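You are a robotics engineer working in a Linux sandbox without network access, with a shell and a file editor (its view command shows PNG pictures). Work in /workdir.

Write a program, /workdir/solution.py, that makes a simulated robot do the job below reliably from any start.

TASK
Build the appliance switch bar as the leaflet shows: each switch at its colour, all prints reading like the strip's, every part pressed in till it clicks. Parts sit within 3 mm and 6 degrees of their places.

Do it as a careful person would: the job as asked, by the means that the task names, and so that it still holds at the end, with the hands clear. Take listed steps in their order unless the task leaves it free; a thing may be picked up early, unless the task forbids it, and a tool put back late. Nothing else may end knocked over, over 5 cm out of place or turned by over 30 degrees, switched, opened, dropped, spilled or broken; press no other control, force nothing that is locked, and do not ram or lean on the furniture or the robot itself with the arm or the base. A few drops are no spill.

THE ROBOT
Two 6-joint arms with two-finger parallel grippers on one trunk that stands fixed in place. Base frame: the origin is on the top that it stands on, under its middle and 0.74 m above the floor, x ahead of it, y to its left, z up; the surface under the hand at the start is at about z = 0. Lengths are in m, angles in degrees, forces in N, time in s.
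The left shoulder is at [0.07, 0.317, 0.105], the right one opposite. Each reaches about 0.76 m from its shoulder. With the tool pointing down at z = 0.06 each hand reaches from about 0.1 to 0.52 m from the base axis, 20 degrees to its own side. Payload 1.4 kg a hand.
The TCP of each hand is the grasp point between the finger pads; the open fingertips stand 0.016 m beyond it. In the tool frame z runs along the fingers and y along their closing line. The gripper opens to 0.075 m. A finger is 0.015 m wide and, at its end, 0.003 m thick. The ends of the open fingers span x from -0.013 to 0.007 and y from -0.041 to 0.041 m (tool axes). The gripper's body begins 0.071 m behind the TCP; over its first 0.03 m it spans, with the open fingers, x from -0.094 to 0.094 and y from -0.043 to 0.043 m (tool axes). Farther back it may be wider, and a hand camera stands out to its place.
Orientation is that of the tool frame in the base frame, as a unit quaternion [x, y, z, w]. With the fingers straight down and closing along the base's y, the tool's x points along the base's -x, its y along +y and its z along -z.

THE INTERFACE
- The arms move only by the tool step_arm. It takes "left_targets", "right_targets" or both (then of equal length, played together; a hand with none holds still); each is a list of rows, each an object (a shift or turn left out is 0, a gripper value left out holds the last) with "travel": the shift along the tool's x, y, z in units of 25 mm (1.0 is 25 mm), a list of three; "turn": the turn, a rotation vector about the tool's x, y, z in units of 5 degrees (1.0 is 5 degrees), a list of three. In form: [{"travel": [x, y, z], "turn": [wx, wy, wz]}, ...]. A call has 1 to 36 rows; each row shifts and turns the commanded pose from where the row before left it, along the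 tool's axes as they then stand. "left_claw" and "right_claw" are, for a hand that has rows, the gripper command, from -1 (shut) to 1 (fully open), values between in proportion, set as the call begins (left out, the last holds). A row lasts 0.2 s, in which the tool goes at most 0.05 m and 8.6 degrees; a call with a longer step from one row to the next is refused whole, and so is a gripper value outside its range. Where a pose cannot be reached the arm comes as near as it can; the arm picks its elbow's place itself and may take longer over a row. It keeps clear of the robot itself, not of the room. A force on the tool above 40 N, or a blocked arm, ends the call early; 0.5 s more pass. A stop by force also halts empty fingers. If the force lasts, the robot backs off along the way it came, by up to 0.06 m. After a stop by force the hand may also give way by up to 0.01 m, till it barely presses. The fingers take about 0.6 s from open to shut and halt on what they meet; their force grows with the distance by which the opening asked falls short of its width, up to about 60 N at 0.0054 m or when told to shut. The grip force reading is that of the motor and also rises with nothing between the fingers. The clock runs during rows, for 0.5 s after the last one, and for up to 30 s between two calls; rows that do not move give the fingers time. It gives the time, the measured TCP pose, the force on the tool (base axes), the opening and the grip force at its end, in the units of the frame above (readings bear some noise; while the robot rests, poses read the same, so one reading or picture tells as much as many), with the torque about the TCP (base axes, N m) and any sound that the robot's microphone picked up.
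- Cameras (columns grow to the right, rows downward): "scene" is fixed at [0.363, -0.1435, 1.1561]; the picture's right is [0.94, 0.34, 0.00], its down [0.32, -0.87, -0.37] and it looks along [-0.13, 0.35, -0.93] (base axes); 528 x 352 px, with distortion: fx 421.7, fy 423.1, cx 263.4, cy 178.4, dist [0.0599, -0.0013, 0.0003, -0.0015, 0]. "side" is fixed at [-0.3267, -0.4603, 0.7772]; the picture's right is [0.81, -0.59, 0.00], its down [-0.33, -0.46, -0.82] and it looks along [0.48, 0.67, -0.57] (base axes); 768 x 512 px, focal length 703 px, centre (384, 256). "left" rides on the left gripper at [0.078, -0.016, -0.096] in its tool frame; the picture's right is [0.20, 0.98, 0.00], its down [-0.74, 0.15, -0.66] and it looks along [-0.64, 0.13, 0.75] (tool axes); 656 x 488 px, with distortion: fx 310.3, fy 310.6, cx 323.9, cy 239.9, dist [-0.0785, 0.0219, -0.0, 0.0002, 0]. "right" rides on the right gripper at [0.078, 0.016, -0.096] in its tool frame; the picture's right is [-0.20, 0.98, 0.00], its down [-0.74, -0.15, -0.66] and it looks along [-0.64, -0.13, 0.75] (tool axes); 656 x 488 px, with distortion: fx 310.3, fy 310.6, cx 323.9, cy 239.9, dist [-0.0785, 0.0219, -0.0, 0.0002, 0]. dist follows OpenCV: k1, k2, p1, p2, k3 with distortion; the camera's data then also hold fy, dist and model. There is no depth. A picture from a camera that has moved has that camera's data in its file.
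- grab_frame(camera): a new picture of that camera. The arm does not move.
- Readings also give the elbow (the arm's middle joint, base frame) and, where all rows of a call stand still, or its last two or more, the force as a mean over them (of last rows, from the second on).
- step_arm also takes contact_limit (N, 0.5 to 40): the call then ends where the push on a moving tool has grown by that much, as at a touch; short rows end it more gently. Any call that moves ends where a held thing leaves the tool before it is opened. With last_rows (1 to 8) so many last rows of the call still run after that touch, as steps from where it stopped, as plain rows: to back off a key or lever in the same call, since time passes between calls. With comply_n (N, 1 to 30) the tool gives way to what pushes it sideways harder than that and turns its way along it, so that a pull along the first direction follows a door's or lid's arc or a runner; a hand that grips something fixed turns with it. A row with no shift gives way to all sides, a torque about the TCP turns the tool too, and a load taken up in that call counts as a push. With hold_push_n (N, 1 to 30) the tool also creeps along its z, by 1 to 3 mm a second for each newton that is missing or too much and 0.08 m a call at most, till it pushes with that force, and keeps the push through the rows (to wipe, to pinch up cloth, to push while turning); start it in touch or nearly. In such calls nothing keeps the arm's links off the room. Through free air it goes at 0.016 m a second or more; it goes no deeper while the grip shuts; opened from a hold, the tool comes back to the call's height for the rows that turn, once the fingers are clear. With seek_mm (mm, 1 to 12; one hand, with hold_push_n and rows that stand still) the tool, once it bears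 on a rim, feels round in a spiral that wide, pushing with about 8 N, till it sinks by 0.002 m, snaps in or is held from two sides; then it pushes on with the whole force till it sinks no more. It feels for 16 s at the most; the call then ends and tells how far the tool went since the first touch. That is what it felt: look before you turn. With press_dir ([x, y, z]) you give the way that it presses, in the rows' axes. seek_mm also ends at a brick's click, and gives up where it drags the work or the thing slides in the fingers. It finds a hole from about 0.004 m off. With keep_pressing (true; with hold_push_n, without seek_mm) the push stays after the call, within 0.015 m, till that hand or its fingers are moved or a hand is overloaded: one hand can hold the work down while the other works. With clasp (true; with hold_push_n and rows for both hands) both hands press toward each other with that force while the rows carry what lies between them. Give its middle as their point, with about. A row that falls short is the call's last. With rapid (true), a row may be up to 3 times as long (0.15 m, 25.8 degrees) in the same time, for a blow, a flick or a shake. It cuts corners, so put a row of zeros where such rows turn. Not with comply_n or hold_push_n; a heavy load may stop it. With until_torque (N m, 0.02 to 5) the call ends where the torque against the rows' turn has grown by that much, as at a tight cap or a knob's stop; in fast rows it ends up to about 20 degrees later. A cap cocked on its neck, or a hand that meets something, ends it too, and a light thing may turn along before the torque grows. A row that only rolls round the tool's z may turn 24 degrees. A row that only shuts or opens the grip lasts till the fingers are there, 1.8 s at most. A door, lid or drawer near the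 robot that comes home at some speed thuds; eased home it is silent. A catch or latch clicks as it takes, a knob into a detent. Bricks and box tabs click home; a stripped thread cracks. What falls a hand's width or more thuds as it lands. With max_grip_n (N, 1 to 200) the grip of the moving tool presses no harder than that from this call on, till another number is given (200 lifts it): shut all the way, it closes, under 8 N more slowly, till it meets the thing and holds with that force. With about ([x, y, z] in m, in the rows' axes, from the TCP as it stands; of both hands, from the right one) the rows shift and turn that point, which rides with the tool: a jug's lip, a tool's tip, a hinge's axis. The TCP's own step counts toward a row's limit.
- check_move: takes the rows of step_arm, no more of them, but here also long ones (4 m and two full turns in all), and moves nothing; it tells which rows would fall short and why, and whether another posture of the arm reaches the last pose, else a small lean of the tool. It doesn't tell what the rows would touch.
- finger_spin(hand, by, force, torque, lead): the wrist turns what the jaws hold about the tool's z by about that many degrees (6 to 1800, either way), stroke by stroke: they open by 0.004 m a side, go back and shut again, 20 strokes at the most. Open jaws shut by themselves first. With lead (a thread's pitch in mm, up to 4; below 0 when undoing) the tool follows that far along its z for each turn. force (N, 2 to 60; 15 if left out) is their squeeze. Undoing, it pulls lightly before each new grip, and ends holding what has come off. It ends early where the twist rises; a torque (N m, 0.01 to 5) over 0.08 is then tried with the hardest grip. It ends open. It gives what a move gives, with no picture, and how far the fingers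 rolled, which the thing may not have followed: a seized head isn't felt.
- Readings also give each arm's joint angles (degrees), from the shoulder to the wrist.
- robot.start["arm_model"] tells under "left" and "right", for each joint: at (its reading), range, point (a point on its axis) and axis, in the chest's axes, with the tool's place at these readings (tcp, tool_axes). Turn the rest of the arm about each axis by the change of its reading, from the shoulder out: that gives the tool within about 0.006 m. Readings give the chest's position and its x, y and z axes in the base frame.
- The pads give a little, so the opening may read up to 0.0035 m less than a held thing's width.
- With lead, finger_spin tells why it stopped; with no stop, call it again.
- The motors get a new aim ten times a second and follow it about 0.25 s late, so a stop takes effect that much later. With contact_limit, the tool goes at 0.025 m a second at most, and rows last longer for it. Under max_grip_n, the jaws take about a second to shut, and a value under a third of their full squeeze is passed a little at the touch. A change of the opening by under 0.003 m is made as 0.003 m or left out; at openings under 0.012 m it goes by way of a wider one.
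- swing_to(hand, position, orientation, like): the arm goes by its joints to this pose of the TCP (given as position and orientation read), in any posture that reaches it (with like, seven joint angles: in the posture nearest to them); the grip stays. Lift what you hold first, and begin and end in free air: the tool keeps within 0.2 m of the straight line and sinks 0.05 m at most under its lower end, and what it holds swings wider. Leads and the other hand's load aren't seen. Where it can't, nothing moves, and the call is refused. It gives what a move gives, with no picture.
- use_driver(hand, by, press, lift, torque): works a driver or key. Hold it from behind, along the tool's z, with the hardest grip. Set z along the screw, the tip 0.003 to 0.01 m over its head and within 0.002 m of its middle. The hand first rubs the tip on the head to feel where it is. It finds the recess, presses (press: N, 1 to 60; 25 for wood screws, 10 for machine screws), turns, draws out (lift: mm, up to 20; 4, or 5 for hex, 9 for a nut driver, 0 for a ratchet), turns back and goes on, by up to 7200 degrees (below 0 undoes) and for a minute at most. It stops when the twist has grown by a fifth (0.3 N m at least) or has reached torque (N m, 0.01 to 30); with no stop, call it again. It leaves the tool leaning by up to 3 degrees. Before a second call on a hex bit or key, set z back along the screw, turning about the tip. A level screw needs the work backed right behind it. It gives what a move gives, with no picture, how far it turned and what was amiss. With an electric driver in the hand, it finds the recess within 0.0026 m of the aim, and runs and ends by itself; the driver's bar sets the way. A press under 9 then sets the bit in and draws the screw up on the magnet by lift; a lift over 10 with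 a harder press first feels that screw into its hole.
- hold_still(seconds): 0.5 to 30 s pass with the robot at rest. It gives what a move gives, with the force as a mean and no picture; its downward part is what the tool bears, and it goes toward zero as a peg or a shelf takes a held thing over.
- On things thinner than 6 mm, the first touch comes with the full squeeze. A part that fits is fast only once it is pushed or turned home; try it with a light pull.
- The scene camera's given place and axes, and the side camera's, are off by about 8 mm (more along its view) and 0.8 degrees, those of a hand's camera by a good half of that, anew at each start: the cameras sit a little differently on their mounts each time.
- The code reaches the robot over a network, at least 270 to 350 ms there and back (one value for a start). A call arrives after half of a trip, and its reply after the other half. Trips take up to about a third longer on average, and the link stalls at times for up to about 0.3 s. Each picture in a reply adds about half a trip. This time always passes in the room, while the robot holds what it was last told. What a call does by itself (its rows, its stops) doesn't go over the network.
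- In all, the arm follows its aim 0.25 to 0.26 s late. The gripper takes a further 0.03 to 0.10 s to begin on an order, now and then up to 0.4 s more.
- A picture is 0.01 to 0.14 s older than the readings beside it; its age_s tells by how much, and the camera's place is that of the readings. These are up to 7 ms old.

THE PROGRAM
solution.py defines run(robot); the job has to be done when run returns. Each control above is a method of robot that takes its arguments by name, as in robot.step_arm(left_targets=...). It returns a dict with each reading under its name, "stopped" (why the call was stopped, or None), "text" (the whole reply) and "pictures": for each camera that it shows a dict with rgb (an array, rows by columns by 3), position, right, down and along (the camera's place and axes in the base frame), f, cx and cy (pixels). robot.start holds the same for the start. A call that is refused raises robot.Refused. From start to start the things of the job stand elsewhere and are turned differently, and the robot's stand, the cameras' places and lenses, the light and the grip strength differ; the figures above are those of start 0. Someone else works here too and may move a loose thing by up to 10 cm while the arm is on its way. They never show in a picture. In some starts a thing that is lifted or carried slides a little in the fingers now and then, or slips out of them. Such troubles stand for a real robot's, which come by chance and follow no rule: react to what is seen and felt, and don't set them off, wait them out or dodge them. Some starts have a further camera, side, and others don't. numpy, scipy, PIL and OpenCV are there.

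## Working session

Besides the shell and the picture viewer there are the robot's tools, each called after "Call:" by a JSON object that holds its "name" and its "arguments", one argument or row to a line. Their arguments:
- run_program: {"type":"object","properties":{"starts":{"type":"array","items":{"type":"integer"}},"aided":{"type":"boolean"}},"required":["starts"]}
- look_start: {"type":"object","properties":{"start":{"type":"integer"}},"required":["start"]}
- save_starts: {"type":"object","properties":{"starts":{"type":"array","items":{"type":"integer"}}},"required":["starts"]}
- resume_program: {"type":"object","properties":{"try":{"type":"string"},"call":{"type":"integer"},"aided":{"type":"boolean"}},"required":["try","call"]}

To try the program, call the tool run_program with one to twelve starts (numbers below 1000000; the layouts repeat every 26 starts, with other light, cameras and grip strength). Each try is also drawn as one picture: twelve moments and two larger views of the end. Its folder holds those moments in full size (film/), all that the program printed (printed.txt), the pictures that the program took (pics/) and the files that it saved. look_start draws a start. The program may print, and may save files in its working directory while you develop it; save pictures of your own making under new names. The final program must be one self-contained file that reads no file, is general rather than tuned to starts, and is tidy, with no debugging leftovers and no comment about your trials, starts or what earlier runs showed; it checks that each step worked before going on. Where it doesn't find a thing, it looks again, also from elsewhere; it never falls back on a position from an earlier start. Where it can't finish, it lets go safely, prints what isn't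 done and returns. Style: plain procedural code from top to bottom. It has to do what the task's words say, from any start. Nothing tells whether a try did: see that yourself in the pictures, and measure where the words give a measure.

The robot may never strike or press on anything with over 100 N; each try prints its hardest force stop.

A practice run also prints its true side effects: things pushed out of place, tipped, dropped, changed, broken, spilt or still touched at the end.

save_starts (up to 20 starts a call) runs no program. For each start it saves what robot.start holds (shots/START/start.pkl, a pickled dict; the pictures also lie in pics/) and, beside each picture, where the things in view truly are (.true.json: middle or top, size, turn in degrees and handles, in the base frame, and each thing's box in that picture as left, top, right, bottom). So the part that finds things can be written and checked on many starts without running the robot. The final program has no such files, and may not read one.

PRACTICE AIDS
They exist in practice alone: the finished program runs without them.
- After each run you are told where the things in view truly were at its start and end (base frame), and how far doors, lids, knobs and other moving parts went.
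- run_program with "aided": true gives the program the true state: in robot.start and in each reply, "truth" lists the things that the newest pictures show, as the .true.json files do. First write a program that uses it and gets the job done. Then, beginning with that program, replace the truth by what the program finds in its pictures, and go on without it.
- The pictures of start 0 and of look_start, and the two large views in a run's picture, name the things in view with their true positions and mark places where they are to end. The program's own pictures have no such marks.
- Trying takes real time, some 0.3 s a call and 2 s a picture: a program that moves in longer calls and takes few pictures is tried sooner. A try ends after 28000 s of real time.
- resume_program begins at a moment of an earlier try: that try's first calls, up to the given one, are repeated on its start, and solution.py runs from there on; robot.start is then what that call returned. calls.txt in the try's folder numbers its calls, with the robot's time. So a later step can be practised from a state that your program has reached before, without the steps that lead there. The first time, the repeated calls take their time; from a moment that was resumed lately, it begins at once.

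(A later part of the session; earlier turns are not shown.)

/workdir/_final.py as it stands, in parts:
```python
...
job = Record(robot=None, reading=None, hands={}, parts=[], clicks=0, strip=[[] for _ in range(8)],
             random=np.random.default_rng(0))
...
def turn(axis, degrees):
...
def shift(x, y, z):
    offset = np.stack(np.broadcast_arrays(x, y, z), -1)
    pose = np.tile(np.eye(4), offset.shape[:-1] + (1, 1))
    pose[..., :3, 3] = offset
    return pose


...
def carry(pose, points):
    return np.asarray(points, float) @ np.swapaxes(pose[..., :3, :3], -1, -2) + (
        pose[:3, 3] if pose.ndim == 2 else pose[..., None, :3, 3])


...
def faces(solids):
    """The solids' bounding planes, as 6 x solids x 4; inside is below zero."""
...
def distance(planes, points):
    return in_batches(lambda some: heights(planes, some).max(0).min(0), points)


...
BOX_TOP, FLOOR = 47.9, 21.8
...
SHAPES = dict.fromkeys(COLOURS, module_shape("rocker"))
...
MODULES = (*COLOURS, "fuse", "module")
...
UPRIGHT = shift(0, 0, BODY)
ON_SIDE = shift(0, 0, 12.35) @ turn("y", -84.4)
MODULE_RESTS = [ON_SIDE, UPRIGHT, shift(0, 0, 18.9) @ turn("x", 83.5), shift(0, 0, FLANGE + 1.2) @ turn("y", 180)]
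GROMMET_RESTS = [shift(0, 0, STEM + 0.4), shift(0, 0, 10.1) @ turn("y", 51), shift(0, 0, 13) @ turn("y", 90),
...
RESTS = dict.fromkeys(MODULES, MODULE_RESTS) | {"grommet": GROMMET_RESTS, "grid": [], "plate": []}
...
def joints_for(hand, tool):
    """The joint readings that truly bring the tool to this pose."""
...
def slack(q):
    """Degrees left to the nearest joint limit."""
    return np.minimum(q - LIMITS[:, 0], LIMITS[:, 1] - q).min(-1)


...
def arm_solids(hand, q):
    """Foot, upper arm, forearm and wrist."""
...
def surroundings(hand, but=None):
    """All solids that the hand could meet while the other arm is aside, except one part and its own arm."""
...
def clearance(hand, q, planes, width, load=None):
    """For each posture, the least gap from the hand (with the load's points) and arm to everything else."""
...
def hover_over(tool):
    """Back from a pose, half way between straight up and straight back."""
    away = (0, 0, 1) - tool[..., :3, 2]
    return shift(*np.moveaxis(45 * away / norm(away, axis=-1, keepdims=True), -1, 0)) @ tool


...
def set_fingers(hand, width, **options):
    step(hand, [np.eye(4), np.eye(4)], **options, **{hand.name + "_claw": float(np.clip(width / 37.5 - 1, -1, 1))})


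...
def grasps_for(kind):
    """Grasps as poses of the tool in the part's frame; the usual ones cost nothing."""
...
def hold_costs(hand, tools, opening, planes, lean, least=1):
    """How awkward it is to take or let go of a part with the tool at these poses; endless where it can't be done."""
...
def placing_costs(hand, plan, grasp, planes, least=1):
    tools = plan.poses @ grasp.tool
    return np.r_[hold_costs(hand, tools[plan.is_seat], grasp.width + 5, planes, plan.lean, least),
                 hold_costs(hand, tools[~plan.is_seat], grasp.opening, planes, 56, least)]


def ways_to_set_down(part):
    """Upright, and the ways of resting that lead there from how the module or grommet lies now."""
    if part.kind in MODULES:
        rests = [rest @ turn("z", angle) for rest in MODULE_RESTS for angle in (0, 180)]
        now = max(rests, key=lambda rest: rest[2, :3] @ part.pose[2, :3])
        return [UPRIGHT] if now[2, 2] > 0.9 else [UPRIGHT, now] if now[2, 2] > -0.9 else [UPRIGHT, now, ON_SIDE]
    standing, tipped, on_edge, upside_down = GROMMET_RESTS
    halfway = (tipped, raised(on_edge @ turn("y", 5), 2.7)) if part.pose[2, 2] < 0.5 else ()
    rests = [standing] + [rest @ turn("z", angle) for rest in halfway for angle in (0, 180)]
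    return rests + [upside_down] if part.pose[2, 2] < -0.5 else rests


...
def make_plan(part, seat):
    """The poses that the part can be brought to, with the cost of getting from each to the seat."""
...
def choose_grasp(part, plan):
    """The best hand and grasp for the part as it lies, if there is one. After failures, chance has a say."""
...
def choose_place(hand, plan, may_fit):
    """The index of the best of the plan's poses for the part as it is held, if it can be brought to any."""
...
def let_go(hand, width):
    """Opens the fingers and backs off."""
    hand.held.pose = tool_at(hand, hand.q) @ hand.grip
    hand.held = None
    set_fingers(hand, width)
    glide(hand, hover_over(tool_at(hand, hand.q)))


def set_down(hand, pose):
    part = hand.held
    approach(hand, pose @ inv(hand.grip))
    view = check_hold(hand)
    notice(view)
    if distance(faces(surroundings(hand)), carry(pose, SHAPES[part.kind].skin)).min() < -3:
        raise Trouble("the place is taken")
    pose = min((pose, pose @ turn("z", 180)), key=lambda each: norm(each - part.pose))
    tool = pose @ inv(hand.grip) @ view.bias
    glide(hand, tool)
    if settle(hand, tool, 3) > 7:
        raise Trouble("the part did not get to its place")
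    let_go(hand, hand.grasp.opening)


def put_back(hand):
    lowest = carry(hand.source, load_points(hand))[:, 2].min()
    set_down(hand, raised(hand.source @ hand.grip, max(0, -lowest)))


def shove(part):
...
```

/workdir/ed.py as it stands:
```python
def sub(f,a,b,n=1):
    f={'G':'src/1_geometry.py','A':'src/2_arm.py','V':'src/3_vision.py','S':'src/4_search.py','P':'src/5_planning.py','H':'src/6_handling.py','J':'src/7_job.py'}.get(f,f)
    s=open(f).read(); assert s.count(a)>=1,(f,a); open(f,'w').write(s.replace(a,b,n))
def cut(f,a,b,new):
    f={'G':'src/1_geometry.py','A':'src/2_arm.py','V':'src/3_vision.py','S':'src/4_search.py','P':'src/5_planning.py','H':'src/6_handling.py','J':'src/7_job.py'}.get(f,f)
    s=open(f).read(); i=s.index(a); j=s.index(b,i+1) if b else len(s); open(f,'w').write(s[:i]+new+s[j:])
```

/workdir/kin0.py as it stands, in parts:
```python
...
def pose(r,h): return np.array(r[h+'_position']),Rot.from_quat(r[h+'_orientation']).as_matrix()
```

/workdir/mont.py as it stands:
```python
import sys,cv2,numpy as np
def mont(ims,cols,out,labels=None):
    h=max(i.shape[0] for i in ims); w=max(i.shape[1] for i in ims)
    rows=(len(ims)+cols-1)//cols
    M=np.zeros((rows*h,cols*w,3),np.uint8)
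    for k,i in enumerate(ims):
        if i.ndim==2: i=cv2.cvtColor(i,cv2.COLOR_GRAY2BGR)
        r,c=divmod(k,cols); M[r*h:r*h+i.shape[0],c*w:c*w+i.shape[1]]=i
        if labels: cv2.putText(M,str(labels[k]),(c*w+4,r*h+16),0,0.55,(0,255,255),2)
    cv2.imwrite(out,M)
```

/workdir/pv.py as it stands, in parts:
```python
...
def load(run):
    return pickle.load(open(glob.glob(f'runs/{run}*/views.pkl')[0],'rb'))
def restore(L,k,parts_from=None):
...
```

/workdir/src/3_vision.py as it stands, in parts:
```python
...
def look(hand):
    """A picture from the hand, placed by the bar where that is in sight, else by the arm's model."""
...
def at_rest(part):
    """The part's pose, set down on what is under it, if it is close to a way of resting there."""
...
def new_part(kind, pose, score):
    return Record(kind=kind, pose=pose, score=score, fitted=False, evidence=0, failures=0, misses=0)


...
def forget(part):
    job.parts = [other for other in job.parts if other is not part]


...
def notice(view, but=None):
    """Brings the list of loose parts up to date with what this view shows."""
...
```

View /workdir/v/a.png

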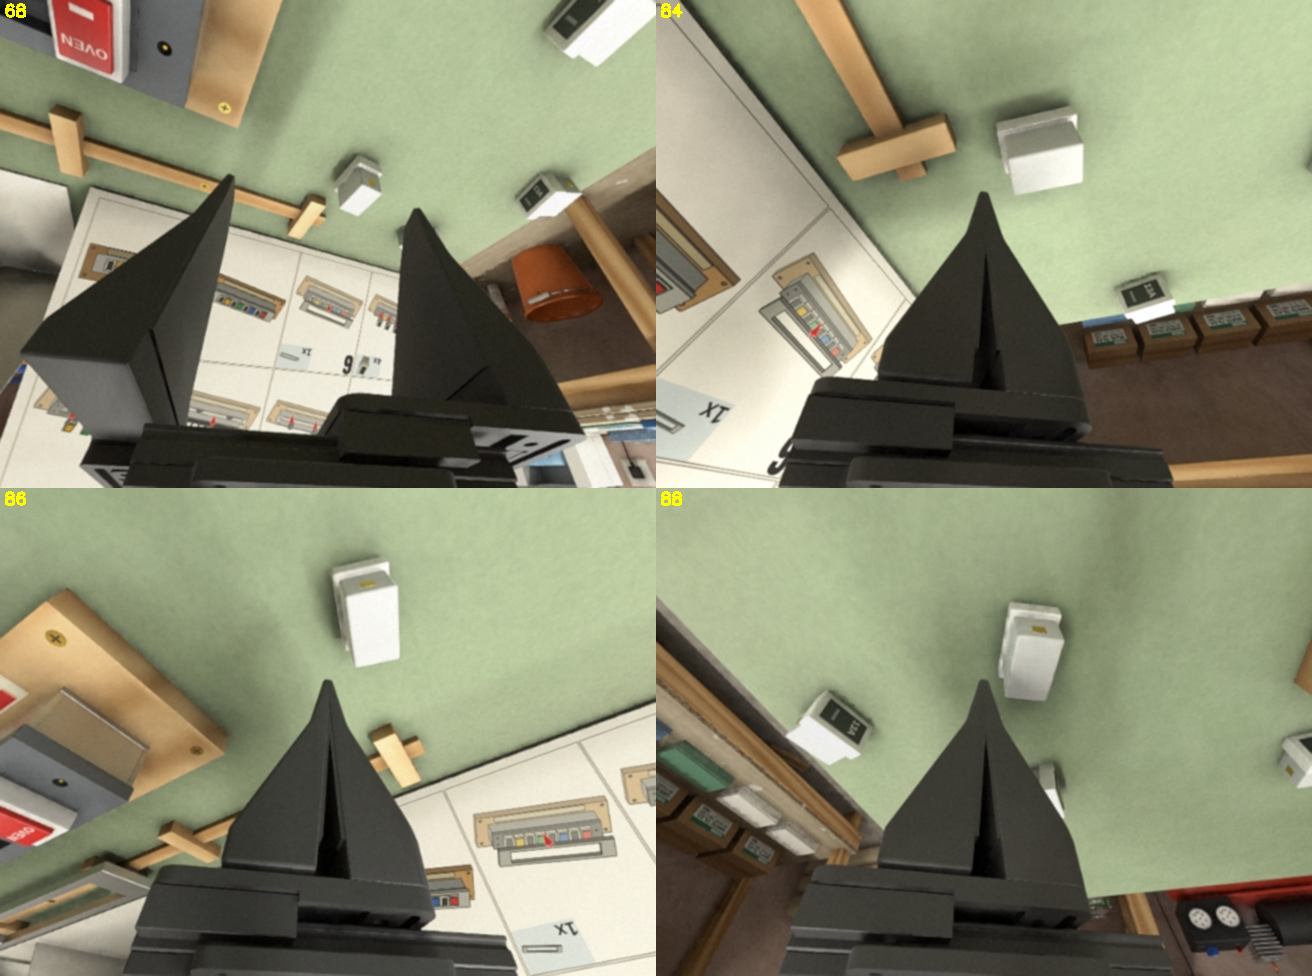

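```bash
cd /workdir; cat > p1.py <<'E'
from pv import *
L=load('037_start94'); v=restore(L,90)
part=min((p for p in job.parts),key=lambda p:p.pose[2,2]); print(part.kind,part.pose,part.failures)
seat=shift(-39,0,56.7)
for f in (0,1,3):
    part.failures=f
    plan=make_plan(part,seat)
    for up in np.unique(plan.poses[:,2,:3].round(1),axis=0):
        m=(np.abs(plan.poses[:,2,:3]-up)<0.06).all(1); print(f,up,m.sum(),np.isfinite(plan.to_go[m]).sum(),plan.to_go[m].min())
    h=job.hands['left']
    for g in grasps_for(part.kind):
        c=hold_costs(h,part.pose[None]@g.tool,g.opening,plan.planes['left'],56)
        if np.isfinite(c[0]):
            pc=placing_costs(h,plan,g,plan.planes['left']); print('  ',g.cost,g.width,-g.tool[:3,2],c,np.isfinite(pc).sum(),(pc+plan.to_go).min())
    print(choose_grasp(part,plan)[1])
E
OMP_NUM_THREADS=1 python p1.py
```

```text
module [[   0.87   -0.49   -0.   -265.76]
 [  -0.49   -0.87   -0.01    5.51]
 [   0.      0.01   -1.     12.15]
 [   0.      0.      0.      1.  ]] 2
0 [-0.  0. -1.] 162 0 inf
0 [0. 0. 1.] 163 143 0.0
0 [1.  0.  0.1] 162 136 41.167146032837124
   3 32.9 [ 0. -0. -1.] [1.49] 89 inf
None
1 [-0.  0. -1.] 216 0 inf
1 [0. 0. 1.] 217 211 0.0
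1 [1.  0.  0.1] 216 207 41.167146032837124
   3 32.9 [ 0. -0. -1.] [1.49] 127 inf
None
3 [-0.  0. -1.] 324 0 inf
3 [0. 0. 1.] 325 325 0.0
3 [1.  0.  0.1] 324 324 41.167146032837124
   3 32.9 [ 0. -0. -1.] [1.49] 167 inf
None
```

```bash
cd /workdir; cat >> p1.py <<'E'
print()
for g in grasps_for(part.kind):
    if g.width==32.9:
        t=part.pose[None]@g.tool; q,ab=joints_for(h,np.array([t,hover_over(t)]))
        print(t[0,:3,2],t[0,:3,0],t[0,:3,3],q.round(),slack(q),slack(ab),clearance(h,q,plan.planes['left'],g.opening) if q.max()<900 else '')
E
OMP_NUM_THREADS=1 python p1.py | tail -15; for d in src_020 src_029 src_034; do grep -n -B1 -A1 "32.9" $d/5_planning.py; done
```

```text
[-0.   -0.01 -1.  ] [ 0.87 -0.49  0.  ] [-266.6     6.21   35.15] [[ 50.  33.  83.  67.  -1. -12.]] [19.68] [10.06] [18.9]
[-0.   -0.01 -1.  ] [-0.87  0.49 -0.  ] [-264.85    5.24   35.15] [[ 47.  15. 109.  59.  -2. 165.]] [-49.31] [-49.22] [18.89]
[ 0.71 -0.4  -0.59] [ 0.51 -0.28  0.81] [-277.17   12.09   31.94] [[999. 999. 999. 999. 999. 999.]] [-913.] [-913.] 
[ 0.71 -0.4  -0.59] [-0.51  0.28 -0.81] [-276.14   11.53   33.56] [[999. 999. 999. 999. 999. 999.]] [-913.] [-913.] 
[ 0.62 -0.35 -0.7 ] [ 0.62 -0.34  0.71] [-276.12   11.51   33.6 ] [[999. 999. 999. 999. 999. 999.]] [-913.] [-913.] 
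[ 0.62 -0.35 -0.7 ] [-0.62  0.34 -0.71] [-274.88   10.84   35.02] [[ 51.  68.  28. 131.   5. 172.]] [-55.58] [-913.] [18.1]
[ 0.51 -0.29 -0.81] [ 0.71 -0.39  0.59] [-274.85   10.82   35.05] [[999. 999. 999. 999. 999. 999.]] [-913.] [-913.] 
[ 0.51 -0.29 -0.81] [-0.71  0.39 -0.59] [-273.43   10.04   36.23] [[ 50.  52.  54. 112.   4. 170.]] [-54.26] [-54.45] [18.59]
[-0.71  0.39 -0.59] [ 0.51 -0.29 -0.81] [-255.32   -0.11   33.64] [[ 43.  -6. 148. -13. -15. -11.]] [24.6] [27.05] [-13.62]
[-0.71  0.39 -0.59] [-0.51  0.29  0.81] [-254.29   -0.7    32.02] [[ 39.   3. 166. -39. -19. 166.]] [-50.31] [-48.61] [-17.45]
[-0.62  0.34 -0.71] [ 0.62 -0.35 -0.7 ] [-256.57    0.61   35.08] [[ 44.  -3. 139.   2. -12. -12.]] [34.25] [37.62] [-2.94]
[-0.62  0.34 -0.71] [-0.62  0.35  0.7 ] [-255.34   -0.1    33.67] [[ 40.  -5. 158. -15. -16. 165.]] [-48.56] [-47.1] [-11.22]
[-0.51  0.28 -0.81] [ 0.71 -0.4  -0.59] [-258.02    1.42   36.28] [[ 46.   2. 129.  17. -10. -13.]] [44.37] [48.54] [-5.7]
[-0.51  0.28 -0.81] [-0.71  0.4   0.59] [-256.6     0.62   35.11] [[ 41.  -6. 150.   4. -13. 164.]] [-47.62] [-46.48] [-5.39]
24-        grasps += grasp_pair(flange, 0, 38, 0, (-1, 0, 13)) + grasp_pair(flange @ across, 0, 24.8, 12, (-1, 0, 13))
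25:        grasps += grasp_pair(shift(0, 0, -10), 180, 32.9, 3)
26-        for side in (-1, 1):
--
28-            for tilt in (126, 135, 144):
29:                grasps += grasp_pair(shift(2 * side, 0, -13), tilt * side, 32.9, 3)
30-            for tilt in (36, 42, 48, 57, 66, 75, 84.4, 94, 103, 112, 122, 132):
24-        grasps += grasp_pair(flange, 0, 38, 0, (-1, 0, 13)) + grasp_pair(flange @ across, 0, 24.8, 12, (-1, 0, 13))
25:        grasps += grasp_pair(shift(0, 0, -10), 180, 32.9, 3)
26-        for side in (-1, 1):
--
28-            for tilt in (126, 135, 144):
29:                grasps += grasp_pair(shift(2 * side, 0, -13), tilt * side, 32.9, 3)
30-            for tilt in (36, 42, 48, 57, 66, 75, 84.4, 94, 103, 112, 122, 132):
31-        grasps += grasp_pair(flange, 0, 38, 0, (-1, 0, 13)) + grasp_pair(flange @ across, 0, 24.8, 12, (-1, 0, 13))
32:        grasps += grasp_pair(shift(0, 0, -10), 180, 32.9, 3)
33-        for side in (-1, 1):
--
35-            for tilt in (126, 135, 144):
36:                grasps += grasp_pair(shift(2 * side, 0, -13), tilt * side, 32.9, 3)
37-            for tilt in (36, 42, 48, 57, 66, 75, 84.4, 94, 103, 112, 122, 132):
```

```bash
cd /workdir; cat > p2.py <<'E'
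from pv import *
L=load('037_start94'); v=restore(L,90)
part=min((p for p in job.parts),key=lambda p:p.pose[2,2])
seat=shift(-39,0,56.7); part.failures=1
plan=make_plan(part,seat); h=job.hands['left']
ups=plan.poses[:,2,2].round(1)
for g in grasps_for(part.kind):
    if g.width==32.9:
        pc=placing_costs(h,plan,g,plan.planes['left'])
        print(g.tool[:3,2],g.tool[:3,0],[(u,np.isfinite(pc[ups==u]).sum()) for u in np.unique(ups)],(pc+plan.to_go).min())
E
OMP_NUM_THREADS=1 python p2.py; diff <(sed -n '/def make_plan/,/return plan/p' src_029/5_planning.py) <(sed -n '/def make_plan/,/return plan/p' src/5_planning.py); grep -n "upside\|MODULE_RESTS" src_029/5_planning.py src_034/5_planning.py
```

```text
[-0.  0.  1.] [1. 0. 0.] [(np.float64(-1.0), np.int64(127)), (np.float64(0.1), np.int64(0)), (np.float64(1.0), np.int64(0))] inf
[-0.  0.  1.] [-1.  0. -0.] [(np.float64(-1.0), np.int64(127)), (np.float64(0.1), np.int64(0)), (np.float64(1.0), np.int64(0))] inf
[0.81 0.   0.59] [ 0.59  0.   -0.81] [(np.float64(-1.0), np.int64(0)), (np.float64(0.1), np.int64(0)), (np.float64(1.0), np.int64(0))] inf
[0.81 0.   0.59] [-0.59  0.    0.81] [(np.float64(-1.0), np.int64(38)), (np.float64(0.1), np.int64(0)), (np.float64(1.0), np.int64(0))] inf
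[0.71 0.   0.71] [ 0.71  0.   -0.71] [(np.float64(-1.0), np.int64(27)), (np.float64(0.1), np.int64(0)), (np.float64(1.0), np.int64(0))] inf
[0.71 0.   0.71] [-0.71  0.    0.71] [(np.float64(-1.0), np.int64(58)), (np.float64(0.1), np.int64(0)), (np.float64(1.0), np.int64(0))] inf
[0.59 0.   0.81] [ 0.81  0.   -0.59] [(np.float64(-1.0), np.int64(53)), (np.float64(0.1), np.int64(0)), (np.float64(1.0), np.int64(0))] inf
[0.59 0.   0.81] [-0.81  0.    0.59] [(np.float64(-1.0), np.int64(76)), (np.float64(0.1), np.int64(0)), (np.float64(1.0), np.int64(0))] inf
[-0.81  0.    0.59] [0.59 0.   0.81] [(np.float64(-1.0), np.int64(38)), (np.float64(0.1), np.int64(0)), (np.float64(1.0), np.int64(0))] inf
[-0.81  0.    0.59] [-0.59  0.   -0.81] [(np.float64(-1.0), np.int64(0)), (np.float64(0.1), np.int64(58)), (np.float64(1.0), np.int64(0))] 48.919659323337505
[-0.71  0.    0.71] [0.71 0.   0.71] [(np.float64(-1.0), np.int64(58)), (np.float64(0.1), np.int64(0)), (np.float64(1.0), np.int64(0))] inf
[-0.71  0.    0.71] [-0.71  0.   -0.71] [(np.float64(-1.0), np.int64(27)), (np.float64(0.1), np.int64(0)), (np.float64(1.0), np.int64(0))] inf
[-0.59  0.    0.81] [0.81 0.   0.59] [(np.float64(-1.0), np.int64(76)), (np.float64(0.1), np.int64(0)), (np.float64(1.0), np.int64(0))] inf
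[-0.59  0.    0.81] [-0.81  0.   -0.59] [(np.float64(-1.0), np.int64(53)), (np.float64(0.1), np.int64(0)), (np.float64(1.0), np.int64(0))] inf
7,8c7,9
<     costs = np.array([placing_costs(hand, plan, grasp, plan.planes[hand.name]) + grasp.cost / 2 for hand in job.hands.values()
<                       for grasp in grasps_for(part.kind) if grasp.cost <= 4 * part.failures])
---
>     dearest = 4 * (part.failures + (part.kind == "grommet" and part.pose[2, 2] < 0.9))
>     costs = np.array([placing_costs(hand, plan, grasp, plan.planes[hand.name]) + grasp.cost / 2
>                       for hand in job.hands.values() for grasp in grasps_for(part.kind) if grasp.cost <= dearest])
src_029/5_planning.py:77:        now = max((rest @ turn("z", k) for rest in MODULE_RESTS for k in (0, 180)), key=lambda rest: rest[2, :3] @ part.pose[2, :3])
src_034/5_planning.py:82:    standing, tipped, on_edge, upside_down = GROMMET_RESTS
src_034/5_planning.py:84:    rests = [standing] + [rest @ turn("z", k) for rest in halfway for k in (0, 180)] + [upside_down] * int(part.pose[2, 2] < -0.5)
src_034/5_planning.py:86:        now = max((rest @ turn("z", k) for rest in MODULE_RESTS for k in (0, 180)), key=lambda rest: rest[2, :3] @ part.pose[2, :3])
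```

```bash
cd /workdir; cat > p3.py <<'E'
# can every rest be brought to its seat?  p3.py RUN view kind
from pv import *
import collections,time
run,k,kind=sys.argv[1],int(sys.argv[2]),sys.argv[3]; N=int(sys.argv[4])
L=load(run); v=restore(L,k)
for h in job.hands.values(): h.held=None; h.barred=np.full((1,6),999.)
keep=[p for p in job.parts if p.fitted and (kind!='grommet') or p.kind=='plate']
rnd=np.random.default_rng(1)
for r,rest in enumerate(RESTS[kind]):
  if sys.argv[5:] and str(r) not in sys.argv[5]: continue
  res=[]
  for n in range(N):
    while True:
        xy=rnd.uniform((-380,-230),(330,110))
        part=new_part(kind,shift(*xy,0)@turn('z',rnd.uniform(0,360))@rest@turn('z',180*rnd.integers(2)),1)
        job.parts=keep+[part]; h=job.hands['left']
        if distance(faces([*surroundings(h,part),*arm_solids(h,h.q)[:5]]),carry(part.pose,SHAPES[kind].skin)).min()>4: break
    seat=shift(-39,0,56.7) if kind!='grommet' else shift(60,0,FLOOR)
    s=''
    for stepn in range(8):
        plan=make_plan(part,seat); hand,g=choose_grasp(part,plan)
        if hand is None:
            s+='n'; part.failures+=1
            if s.endswith('nn'): s+='(%d,%d)'%tuple(part.pose[:2,3]); break
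            continue
        hand.held,hand.grasp,hand.grip=part,g,inv(g.tool)
        i=choose_place(hand,plan,True); hand.held=None
        if i is None: s+='?'; break
        if plan.is_seat[i]: s+='S'; break
        part.pose=plan.poses[i]; z=part.pose[2,2]
        s+='U' if z>0.9 else 'D' if z<-0.9 else 't' if abs(z)>0.25 else 's' if abs(part.pose[2,0])>0.5 or kind=='grommet' else 'e'
        if kind!='grommet' and s[-1]=='t':
            sign=np.sign(part.pose[2,0]); part.pose=part.pose@turn('y',sign*(np.degrees(np.arccos(z))-84.4)); part.pose[2,3]=12.35
    res.append(s)
  print(r,' '.join(res),flush=True)
E
export OMP_NUM_THREADS=1; (time python p3.py 037_start94 90 module 10) > o1.txt 2>&1 & python p3.py 037_start94 90 grommet 8 > o2.txt 2>&1; wait; cat o1.txt o2.txt
```

```text
0 sUS sUS sUS sUS sUS sUS sUS sUS sUS US
1 S S S S S S S S S S
2 neUS US neUS US US US neUS US US neUS
3 nn(-231,77) nn(329,-140) nn(160,-220) nn(19,-98) nn(-326,97) nn(-247,0) nn(295,-177) nn(-277,13) nn(-347,-170) nn(286,-222)

real	0m39.897s
user	0m39.693s
sys	0m0.090s
0 S S S S S S US S
1 US S S S S S S US
2 stS tS tS tS tS tS tS stS
3 stS stS stS stS stS stS stS stS
```

```bash
cd /workdir; python - <<'E'
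from ed import *
sub('P','''        return [UPRIGHT] if now[2, 2] > 0.9 else [UPRIGHT, now] if now[2, 2] > -0.9 else [UPRIGHT, now, ON_SIDE]
''','''        if now[2, 2] < -0.9:
            return [now, ON_SIDE, TOPPLING, TOPPLING @ turn("z", 180)]
        return [UPRIGHT] if now[2, 2] > 0.9 else [UPRIGHT, now]
''')
sub('P','''            return [now, ON_SIDE, TOPPLING, TOPPLING @ turn("z", 180)]''','''            return [UPRIGHT, now, TOPPLING, TOPPLING @ turn("z", 180)]''')
sub('G','''MODULE_RESTS = [''','''TOPPLING = shift(0, 0, 15.4) @ turn("y", -110)  # let go like this, a module settles on its side
MODULE_RESTS = [''')
sub('H','''    let_go(hand, hand.grasp.opening)


def put_back''','''    let_go(hand, hand.grasp.opening)
    if part.kind in MODULES and at_rest(part) is None:
        forget(part)
        set_fingers(hand, 75)
        notice(look(hand))


def put_back''')
E
cat > q.py <<'E'
from pv import *
for k in ('red','fuse','module'): print(carry(TOPPLING,SHAPES[k].skin)[:,2].min(), carry(ON_SIDE,SHAPES[k].skin)[:,2].min())
E
export OMP_NUM_THREADS=1; python q.py; python p3.py 037_start94 90 module 20 3 > o1.txt 2>&1 & python p3.py 037_start92 100 module 20 3 > o2.txt 2>&1; wait; cat o1.txt o2.txt
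```

```text
0.22500402600034874 0.009180240225292735
0.22500402600034874 0.009180240225292735
0.22500402600034874 0.009180240225292735
3 nn(-158,-86) nn(2,-117) nn(-164,-75) nn(-235,-140) nn(-180,-65) nn(271,-216) nn(-335,-11) nn(40,-141) nn(201,2) nn(189,-164) nn(227,62) nn(-185,-227) nn(-273,-66) nn(272,51) nn(-205,31) nn(210,-208) nn(-113,-122) nn(-253,-95) nn(235,-15) nn(-207,-142)
3 nn(-158,-86) nn(2,-117) nn(-164,-75) nn(-180,-65) nn(271,-216) nn(-335,-11) nn(40,-141) nn(201,2) nn(227,62) nn(-273,-66) nn(38,-221) nn(272,51) nn(-205,31) nn(-253,-95) nn(235,-15) nn(-196,29) nn(-112,-86) nn(-302,-160) nn(271,4) nn(-325,-63)
```

```bash
cd /workdir; ls; wc -l src/*; cat src/1_geometry.py
```

```text
__pycache__
_e.py
_final.py
_rs.py
a1.py
a2.py
a3.py
a4.py
a5.py
c1.py
c2.py
cal.pkl
chk.py
d1.py
d2.py
d3.py
d4.py
d5.py
d6.py
d7.py
d8.py
dev.py
dr.py
droptab.pkl
dv.py
e1.py
e2.py
e3.py
e4.py
e5.py
e6.py
e7.py
ed.py
ef.py
en.py
faces.pkl
fin.py
fing.pkl
fn.sh
g1.py
g10.py
g11.py
g2.py
g3.py
g4.py
g5.py
g6.py
g7.py
g8.py
g9.py
k1.py
kin0.py
lg.sh
lint.py
m1.py
m10.py
m11.py
m2.py
m3.py
m4.py
m4.txt
m5.py
m6.py
m7.py
m8.py
m9.py
mem.py
mk.sh
modfit.pkl
mont.py
mp.py
o1.txt
o2.txt
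p1.py
p2.py
p3.py
pg.py
pics
pv.py
pz.py
q.py
ref2.pkl
refused.pkl
rf.py
rf2.py
rs.py
runs
scan2.pkl
seed.py
selfb.pkl
shots
sm.py
solution.py
src
src_020
src_029
src_034
src_036
start0
t1.py
t10.py
t11.py
t12.py
t13.py
t14.py
t15.py
t16.py
t17.py
t18.py
t19.py
t2.py
t20.py
t21.py
t22.py
t23.py
t24.py
t25.py
t26.py
t27.py
t28.py
t29.py
t3.py
t30.py
t31.py
t32.py
t33.py
t34.py
t35.py
t36.py
t37.py
t38.py
t39.py
t4.py
t40.py
t41.py
t42.py
t43.py
t44.py
t45.py
t46.py
t47.py
t48.py
t5.py
t6.py
t7.py
t8.py
t9.py
tr.py
v
why.py
x1.py
x10.py
x11.py
x12.py
x2.py
x3.py
x4.py
x5.py
x6.py
x7.py
x8.py
x9.py
  249 src/1_geometry.py
  385 src/2_arm.py
  530 src/3_vision.py
  157 src/4_search.py
  189 src/5_planning.py
  236 src/6_handling.py
  169 src/7_job.py
 1915 total
"""Builds the appliance switch bar: grommets, grid frame, switches, fuses, face plate.

Lengths are in mm, angles in degrees, and a pose is a 4 x 4 matrix. Everything is planned in
the frame of the bar, which is found in the pictures: the origin lies on the bench under the
box's middle, x runs along the bar the way the strip reads, y is the strip's "up", z is up.
Parts are found by fitting their edges to the hand cameras' pictures. Each sight of the bar
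also improves a model of how far the arm truly is from its readings.
"""
import re
from types import SimpleNamespace as Record

import cv2
import numpy as np
from numpy.linalg import inv, norm
from scipy.spatial.transform import Rotation

job = Record(robot=None, reading=None, hands={}, parts=[], clicks=0, strip=[[] for _ in range(8)],
             random=np.random.default_rng(0))


class Trouble(Exception):
    """A step did not work out; the caller looks again and makes a new plan."""


# ---------------------------------------------------------------- poses and solids

def turn(axis, degrees):
    angle = np.radians(np.asarray(degrees, float))
    k = "xyz".index(axis)
    i, j = (k + 1) % 3, (k + 2) % 3
    pose = np.zeros(angle.shape + (4, 4))
    pose[..., k, k] = pose[..., 3, 3] = 1
    pose[..., i, i] = pose[..., j, j] = np.cos(angle)
    pose[..., j, i], pose[..., i, j] = np.sin(angle), -np.sin(angle)
    return pose


def shift(x, y, z):
    offset = np.stack(np.broadcast_arrays(x, y, z), -1)
    pose = np.tile(np.eye(4), offset.shape[:-1] + (1, 1))
    pose[..., :3, 3] = offset
    return pose


def twist(six):
    """The pose for a shift and a rotation vector."""
    six = np.asarray(six, float)
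    pose = shift(six[..., 0], six[..., 1], six[..., 2])
    pose[..., :3, :3] = Rotation.from_rotvec(np.radians(six[..., 3:])).as_matrix()
    return pose


def untwist(pose):
    rotation = np.degrees(Rotation.from_matrix(pose[..., :3, :3]).as_rotvec())
    return np.concatenate([pose[..., :3, 3], rotation], -1)


def carry(pose, points):
    return np.asarray(points, float) @ np.swapaxes(pose[..., :3, :3], -1, -2) + (
        pose[:3, 3] if pose.ndim == 2 else pose[..., None, :3, 3])


def raised(pose, height):
    return shift(0, 0, height) @ pose


def lattice(*axes):
    return np.stack(np.meshgrid(*axes, indexing="ij"), -1).reshape(-1, len(axes)).astype(float)


def rectangle(x0, x1, y0, y1, z):
    return np.array([(x0, y0, z), (x1, y0, z), (x1, y1, z), (x0, y1, z)], float)


def circle(x, y, z, radius, sides=16):
    angle = np.arange(sides) * 2 * np.pi / sides
    radius = radius / np.cos(np.pi / sides)
    return np.c_[x + radius * np.cos(angle), y + radius * np.sin(angle), np.full(sides, z)]


def taper(low, high):
    """A solid is its eight corners; this one spans two level rectangles."""
    return np.r_[rectangle(*low), rectangle(*high)]


def block(x0, x1, y0, y1, z0, z1):
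    return taper((x0, x1, y0, y1, z0), (x0, x1, y0, y1, z1))


def drum(radius, z0, z1, slabs=6):
    a, b = radius * np.cos(np.pi / 2 / slabs), radius * np.sin(np.pi / 2 / slabs)
    return list(carry(turn("z", np.arange(slabs) * 180 / slabs), block(-a, a, -b, b, z0, z1)))


def outline(corners):
    return list(zip(corners, np.roll(corners, -1, 0)))


def wires(solid):
    return outline(solid[:4]) + outline(solid[4:]) + list(zip(solid[:4], solid[4:]))


def spread_along(edges, spacing):
    """Points along edges, and the edges' directions at them."""
    points, directions = [], []
    for a, b in np.array(edges, float):
        count = max(1, round(norm(b - a) / spacing))
        points += [a + (b - a) * (k + 0.5) / count for k in range(count)]
        directions += [(b - a) / norm(b - a)] * count
    return np.array(points), np.array(directions)


def sides(solids):
    return np.asarray(solids)[:, [(0, 1, 2, 3), (4, 5, 6, 7), (0, 1, 5, 4), (1, 2, 6, 5), (2, 3, 7, 6), (3, 0, 4, 7)]]


def faces(solids):
    """The solids' bounding planes, as 6 x solids x 4; inside is below zero."""
    quads = sides(solids)
    normals = np.cross(quads[:, :, 2] - quads[:, :, 0], quads[:, :, 3] - quads[:, :, 1])
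    middles = quads.mean(2)
    outward = np.sign((normals * (middles - middles.mean(1, keepdims=True))).sum(2, keepdims=True))
    normals *= outward / norm(normals, axis=2, keepdims=True)
    return np.concatenate([normals, -(normals * middles).sum(2, keepdims=True)], 2).swapaxes(0, 1)


def in_batches(function, items):
    """Keeps the function's work arrays small."""
    return np.concatenate([function(some) for some in np.array_split(np.asarray(items), len(items) // 500 + 1)])


def heights(planes, points):
    return np.float32(planes) @ np.float32(np.c_[points, np.ones(len(points))]).T


def distance(planes, points):
    return in_batches(lambda some: heights(planes, some).max(0).min(0), points)


def hidden(planes, points, eye, grown=-0.15):
    """Which points the solids, grown by so much, hide from the eye."""
    there = heights(planes, [eye]) - grown

    def is_cut_off(some):
        here = heights(planes, some) - grown
        with np.errstate(divide="ignore", invalid="ignore"):
            crossing = here / (here - there)
        return (np.where(here > 0, crossing, 0).max(0) < np.where(there > 0, crossing, 1).min(0)).any(0)

    return in_batches(is_cut_off, points)


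# ---------------------------------------------------------------- the parts and the bench

def make_shape(solids, edges, spacing, hull=None):
    points, directions = spread_along(edges, spacing)
    hull = solids if hull is None else hull
    skin = np.r_[np.concatenate(hull), spread_along(sum(map(wires, hull), []), 6 * spacing)[0]]
    return Record(solids=np.array(solids), planes=faces(solids), points=points, directions=directions,
                  hull=np.array(hull), skin=skin)


SLOTS = (np.arange(8) - 3.5) * 26
BOX_TOP, FLOOR = 47.9, 21.8
GRID_THICK, PLATE_THICK = 8.5, 9.0
FLANGE, BODY = 10.3, 22.2
CAP, STEM = 9.0, 6.0


def bar_shape():
    board, box = block(-159.9, 159.9, -54.9, 54.9, 0, 18), block(-127.9, 127.9, -25.8, 25.8, 18, BOX_TOP)
    solids = [board, block(-109, 109, -23.2, 23.2, 18, 21.8),
              block(-127.9, 127.9, -25.8, -23.2, 18, BOX_TOP), block(-127.9, 127.9, 23.2, 25.8, 18, BOX_TOP),
              block(-127.9, -109, -25.8, 25.8, 18, BOX_TOP), block(109, 127.9, -25.8, 25.8, 18, BOX_TOP)]
    edges = wires(board) + wires(box) + outline(rectangle(-109, 109, -23.2, 23.2, BOX_TOP))
    edges += outline(rectangle(-110.2, 110.2, -52.1, -31.8, 18))
    for x in SLOTS[::2]:
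        edges += outline(rectangle(x - 11.1, x + 11.1, -40, -33.3, 18))
    for x in (-60, 60):
        edges += outline(circle(x, 0, 21.8, 10))
    return make_shape(solids, edges, 4)


def frame_shape(length, width, thick, windows, holes=()):
    """A flat frame, its origin in the middle of its underside."""
    whole = block(-length, length, -width, width, 0, thick)
    side = windows[0][3]
    ribs = np.r_[-length, np.ravel([window[:2] for window in windows]), length].reshape(-1, 2)
    solids = [block(-length, length, -width, -side, 0, thick), block(-length, length, side, width, 0, thick)]
    solids += [block(a, b, -width, width, 0, thick) for a, b in ribs]
    edges = wires(whole) + sum((outline(rectangle(*window, thick)) for window in windows), [])
    edges += sum((outline(circle(x, y, thick, 2.7, 8)) for x, y in holes), [])
    return make_shape(solids, edges, 3.5, [whole] if holes else None)


def module_shape(face):
    """Its origin lies under the flange, z points out of the face and y is the print's "up"."""
    flange, body = block(-12.4, 12.4, -19, 19, 0, FLANGE), block(-10.2, 10.2, -16.45, 16.45, -BODY, 0)
    rocker = block(-9.65, 9.65, -14.4, 14.4, FLANGE, FLANGE + 3)
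    edges = wires(flange) + wires(body)[:4] + wires(body)[8:]
    if face == "rocker":
        return make_shape([flange, body, rocker], edges + wires(rocker)[4:], 2)
    if face == "label":
        edges += outline(rectangle(-8.7, 8.7, -14.6, 14.6, FLANGE + 0.25))
    return make_shape([flange, body], edges, 2, [flange, body, rocker])


def grommet_shape():
    """Its origin lies under the cap."""
    rims = ((CAP, 11.5), (CAP - 1.5, 13), (0, 13), (-STEM, 7.9))
    edges = sum((outline(circle(0, 0, z, radius, 32)) for z, radius in rims), [])
    solids = drum(13, 0, CAP - 1.5) + drum(11.5, 0, CAP) + drum(7.9, -STEM, 0)
    return make_shape(solids, edges, 2.5, drum(13, 0, CAP, 4) + drum(9.5, -STEM, 0, 2))


BAR = bar_shape()
COLOURS = ("red", "yellow", "green", "blue")
SHAPES = dict.fromkeys(COLOURS, module_shape("rocker"))
SHAPES.update(
    fuse=module_shape("label"), module=module_shape(None), grommet=grommet_shape(),
    grid=frame_shape(129, 27, GRID_THICK, [(x - 10.9, x + 10.9, -17, 17) for x in SLOTS],
                     [(-117, 0), (117, -12), (117, 12)]),
    plate=frame_shape(134, 29, PLATE_THICK, [(-104.5, 104.5, -20, 20)]))
FRAMES = ("grid", "plate")
MODULES = (*COLOURS, "fuse", "module")

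# The ways a part can rest on the bench.
UPRIGHT = shift(0, 0, BODY)
ON_SIDE = shift(0, 0, 12.35) @ turn("y", -84.4)
TOPPLING = shift(0, 0, 15.4) @ turn("y", -110)  # let go like this, a module settles on its side
MODULE_RESTS = [ON_SIDE, UPRIGHT, shift(0, 0, 18.9) @ turn("x", 83.5), shift(0, 0, FLANGE + 1.2) @ turn("y", 180)]
GROMMET_RESTS = [shift(0, 0, STEM + 0.4), shift(0, 0, 10.1) @ turn("y", 51), shift(0, 0, 13) @ turn("y", 90),
                 shift(0, 0, CAP) @ turn("y", 180)]
RESTS = dict.fromkeys(MODULES, MODULE_RESTS) | {"grommet": GROMMET_RESTS, "grid": [], "plate": []}

# What stands round the bar: the rack, three leaflet stands and the neighbouring job's place.
RACK = [block(-275, 275, 125, 145, 0, 6)] + [block(x - 9, x + 9, 99, 171, 0, 12) for x in (-260, -50, 50, 260)]
RACK_PLACES = {"grid": shift(-155, 135, 12), "plate": shift(155, 135, 12)}
LEAFLETS = [taper((-480, -48, 192, 385, 0), (-480, -48, 345, 360, 275)),
            taper((396, 830, 192, 385, 0), (396, 830, 345, 360, 275)),
            taper((-44, 387, 372, 390, 0), (-44, 387, 228, 245, 276)), block(-44, 387, 193, 390, 0, 6),
            *[taper((x - 8, x + 8, 198, 380, 0), (x - 8, x + 8, 258, 270, 215)) for x in (47, 298)]]
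NEIGHBOUR = [block(417, 463, -53, -7, 0, 36), block(465, 620, -70, 75, 0, 24), block(450, 600, 90, 170, 0, 74),
             block(690, 900, -170, 200, 0, 280)]
BENCH = (-490, 470, -330, 200)


def is_over_bench(points, border=0):
    return ((points[..., :2] > np.add(BENCH[::2], border)) & (points[..., :2] < np.add(BENCH[1::2], -border))).all(-1)
```

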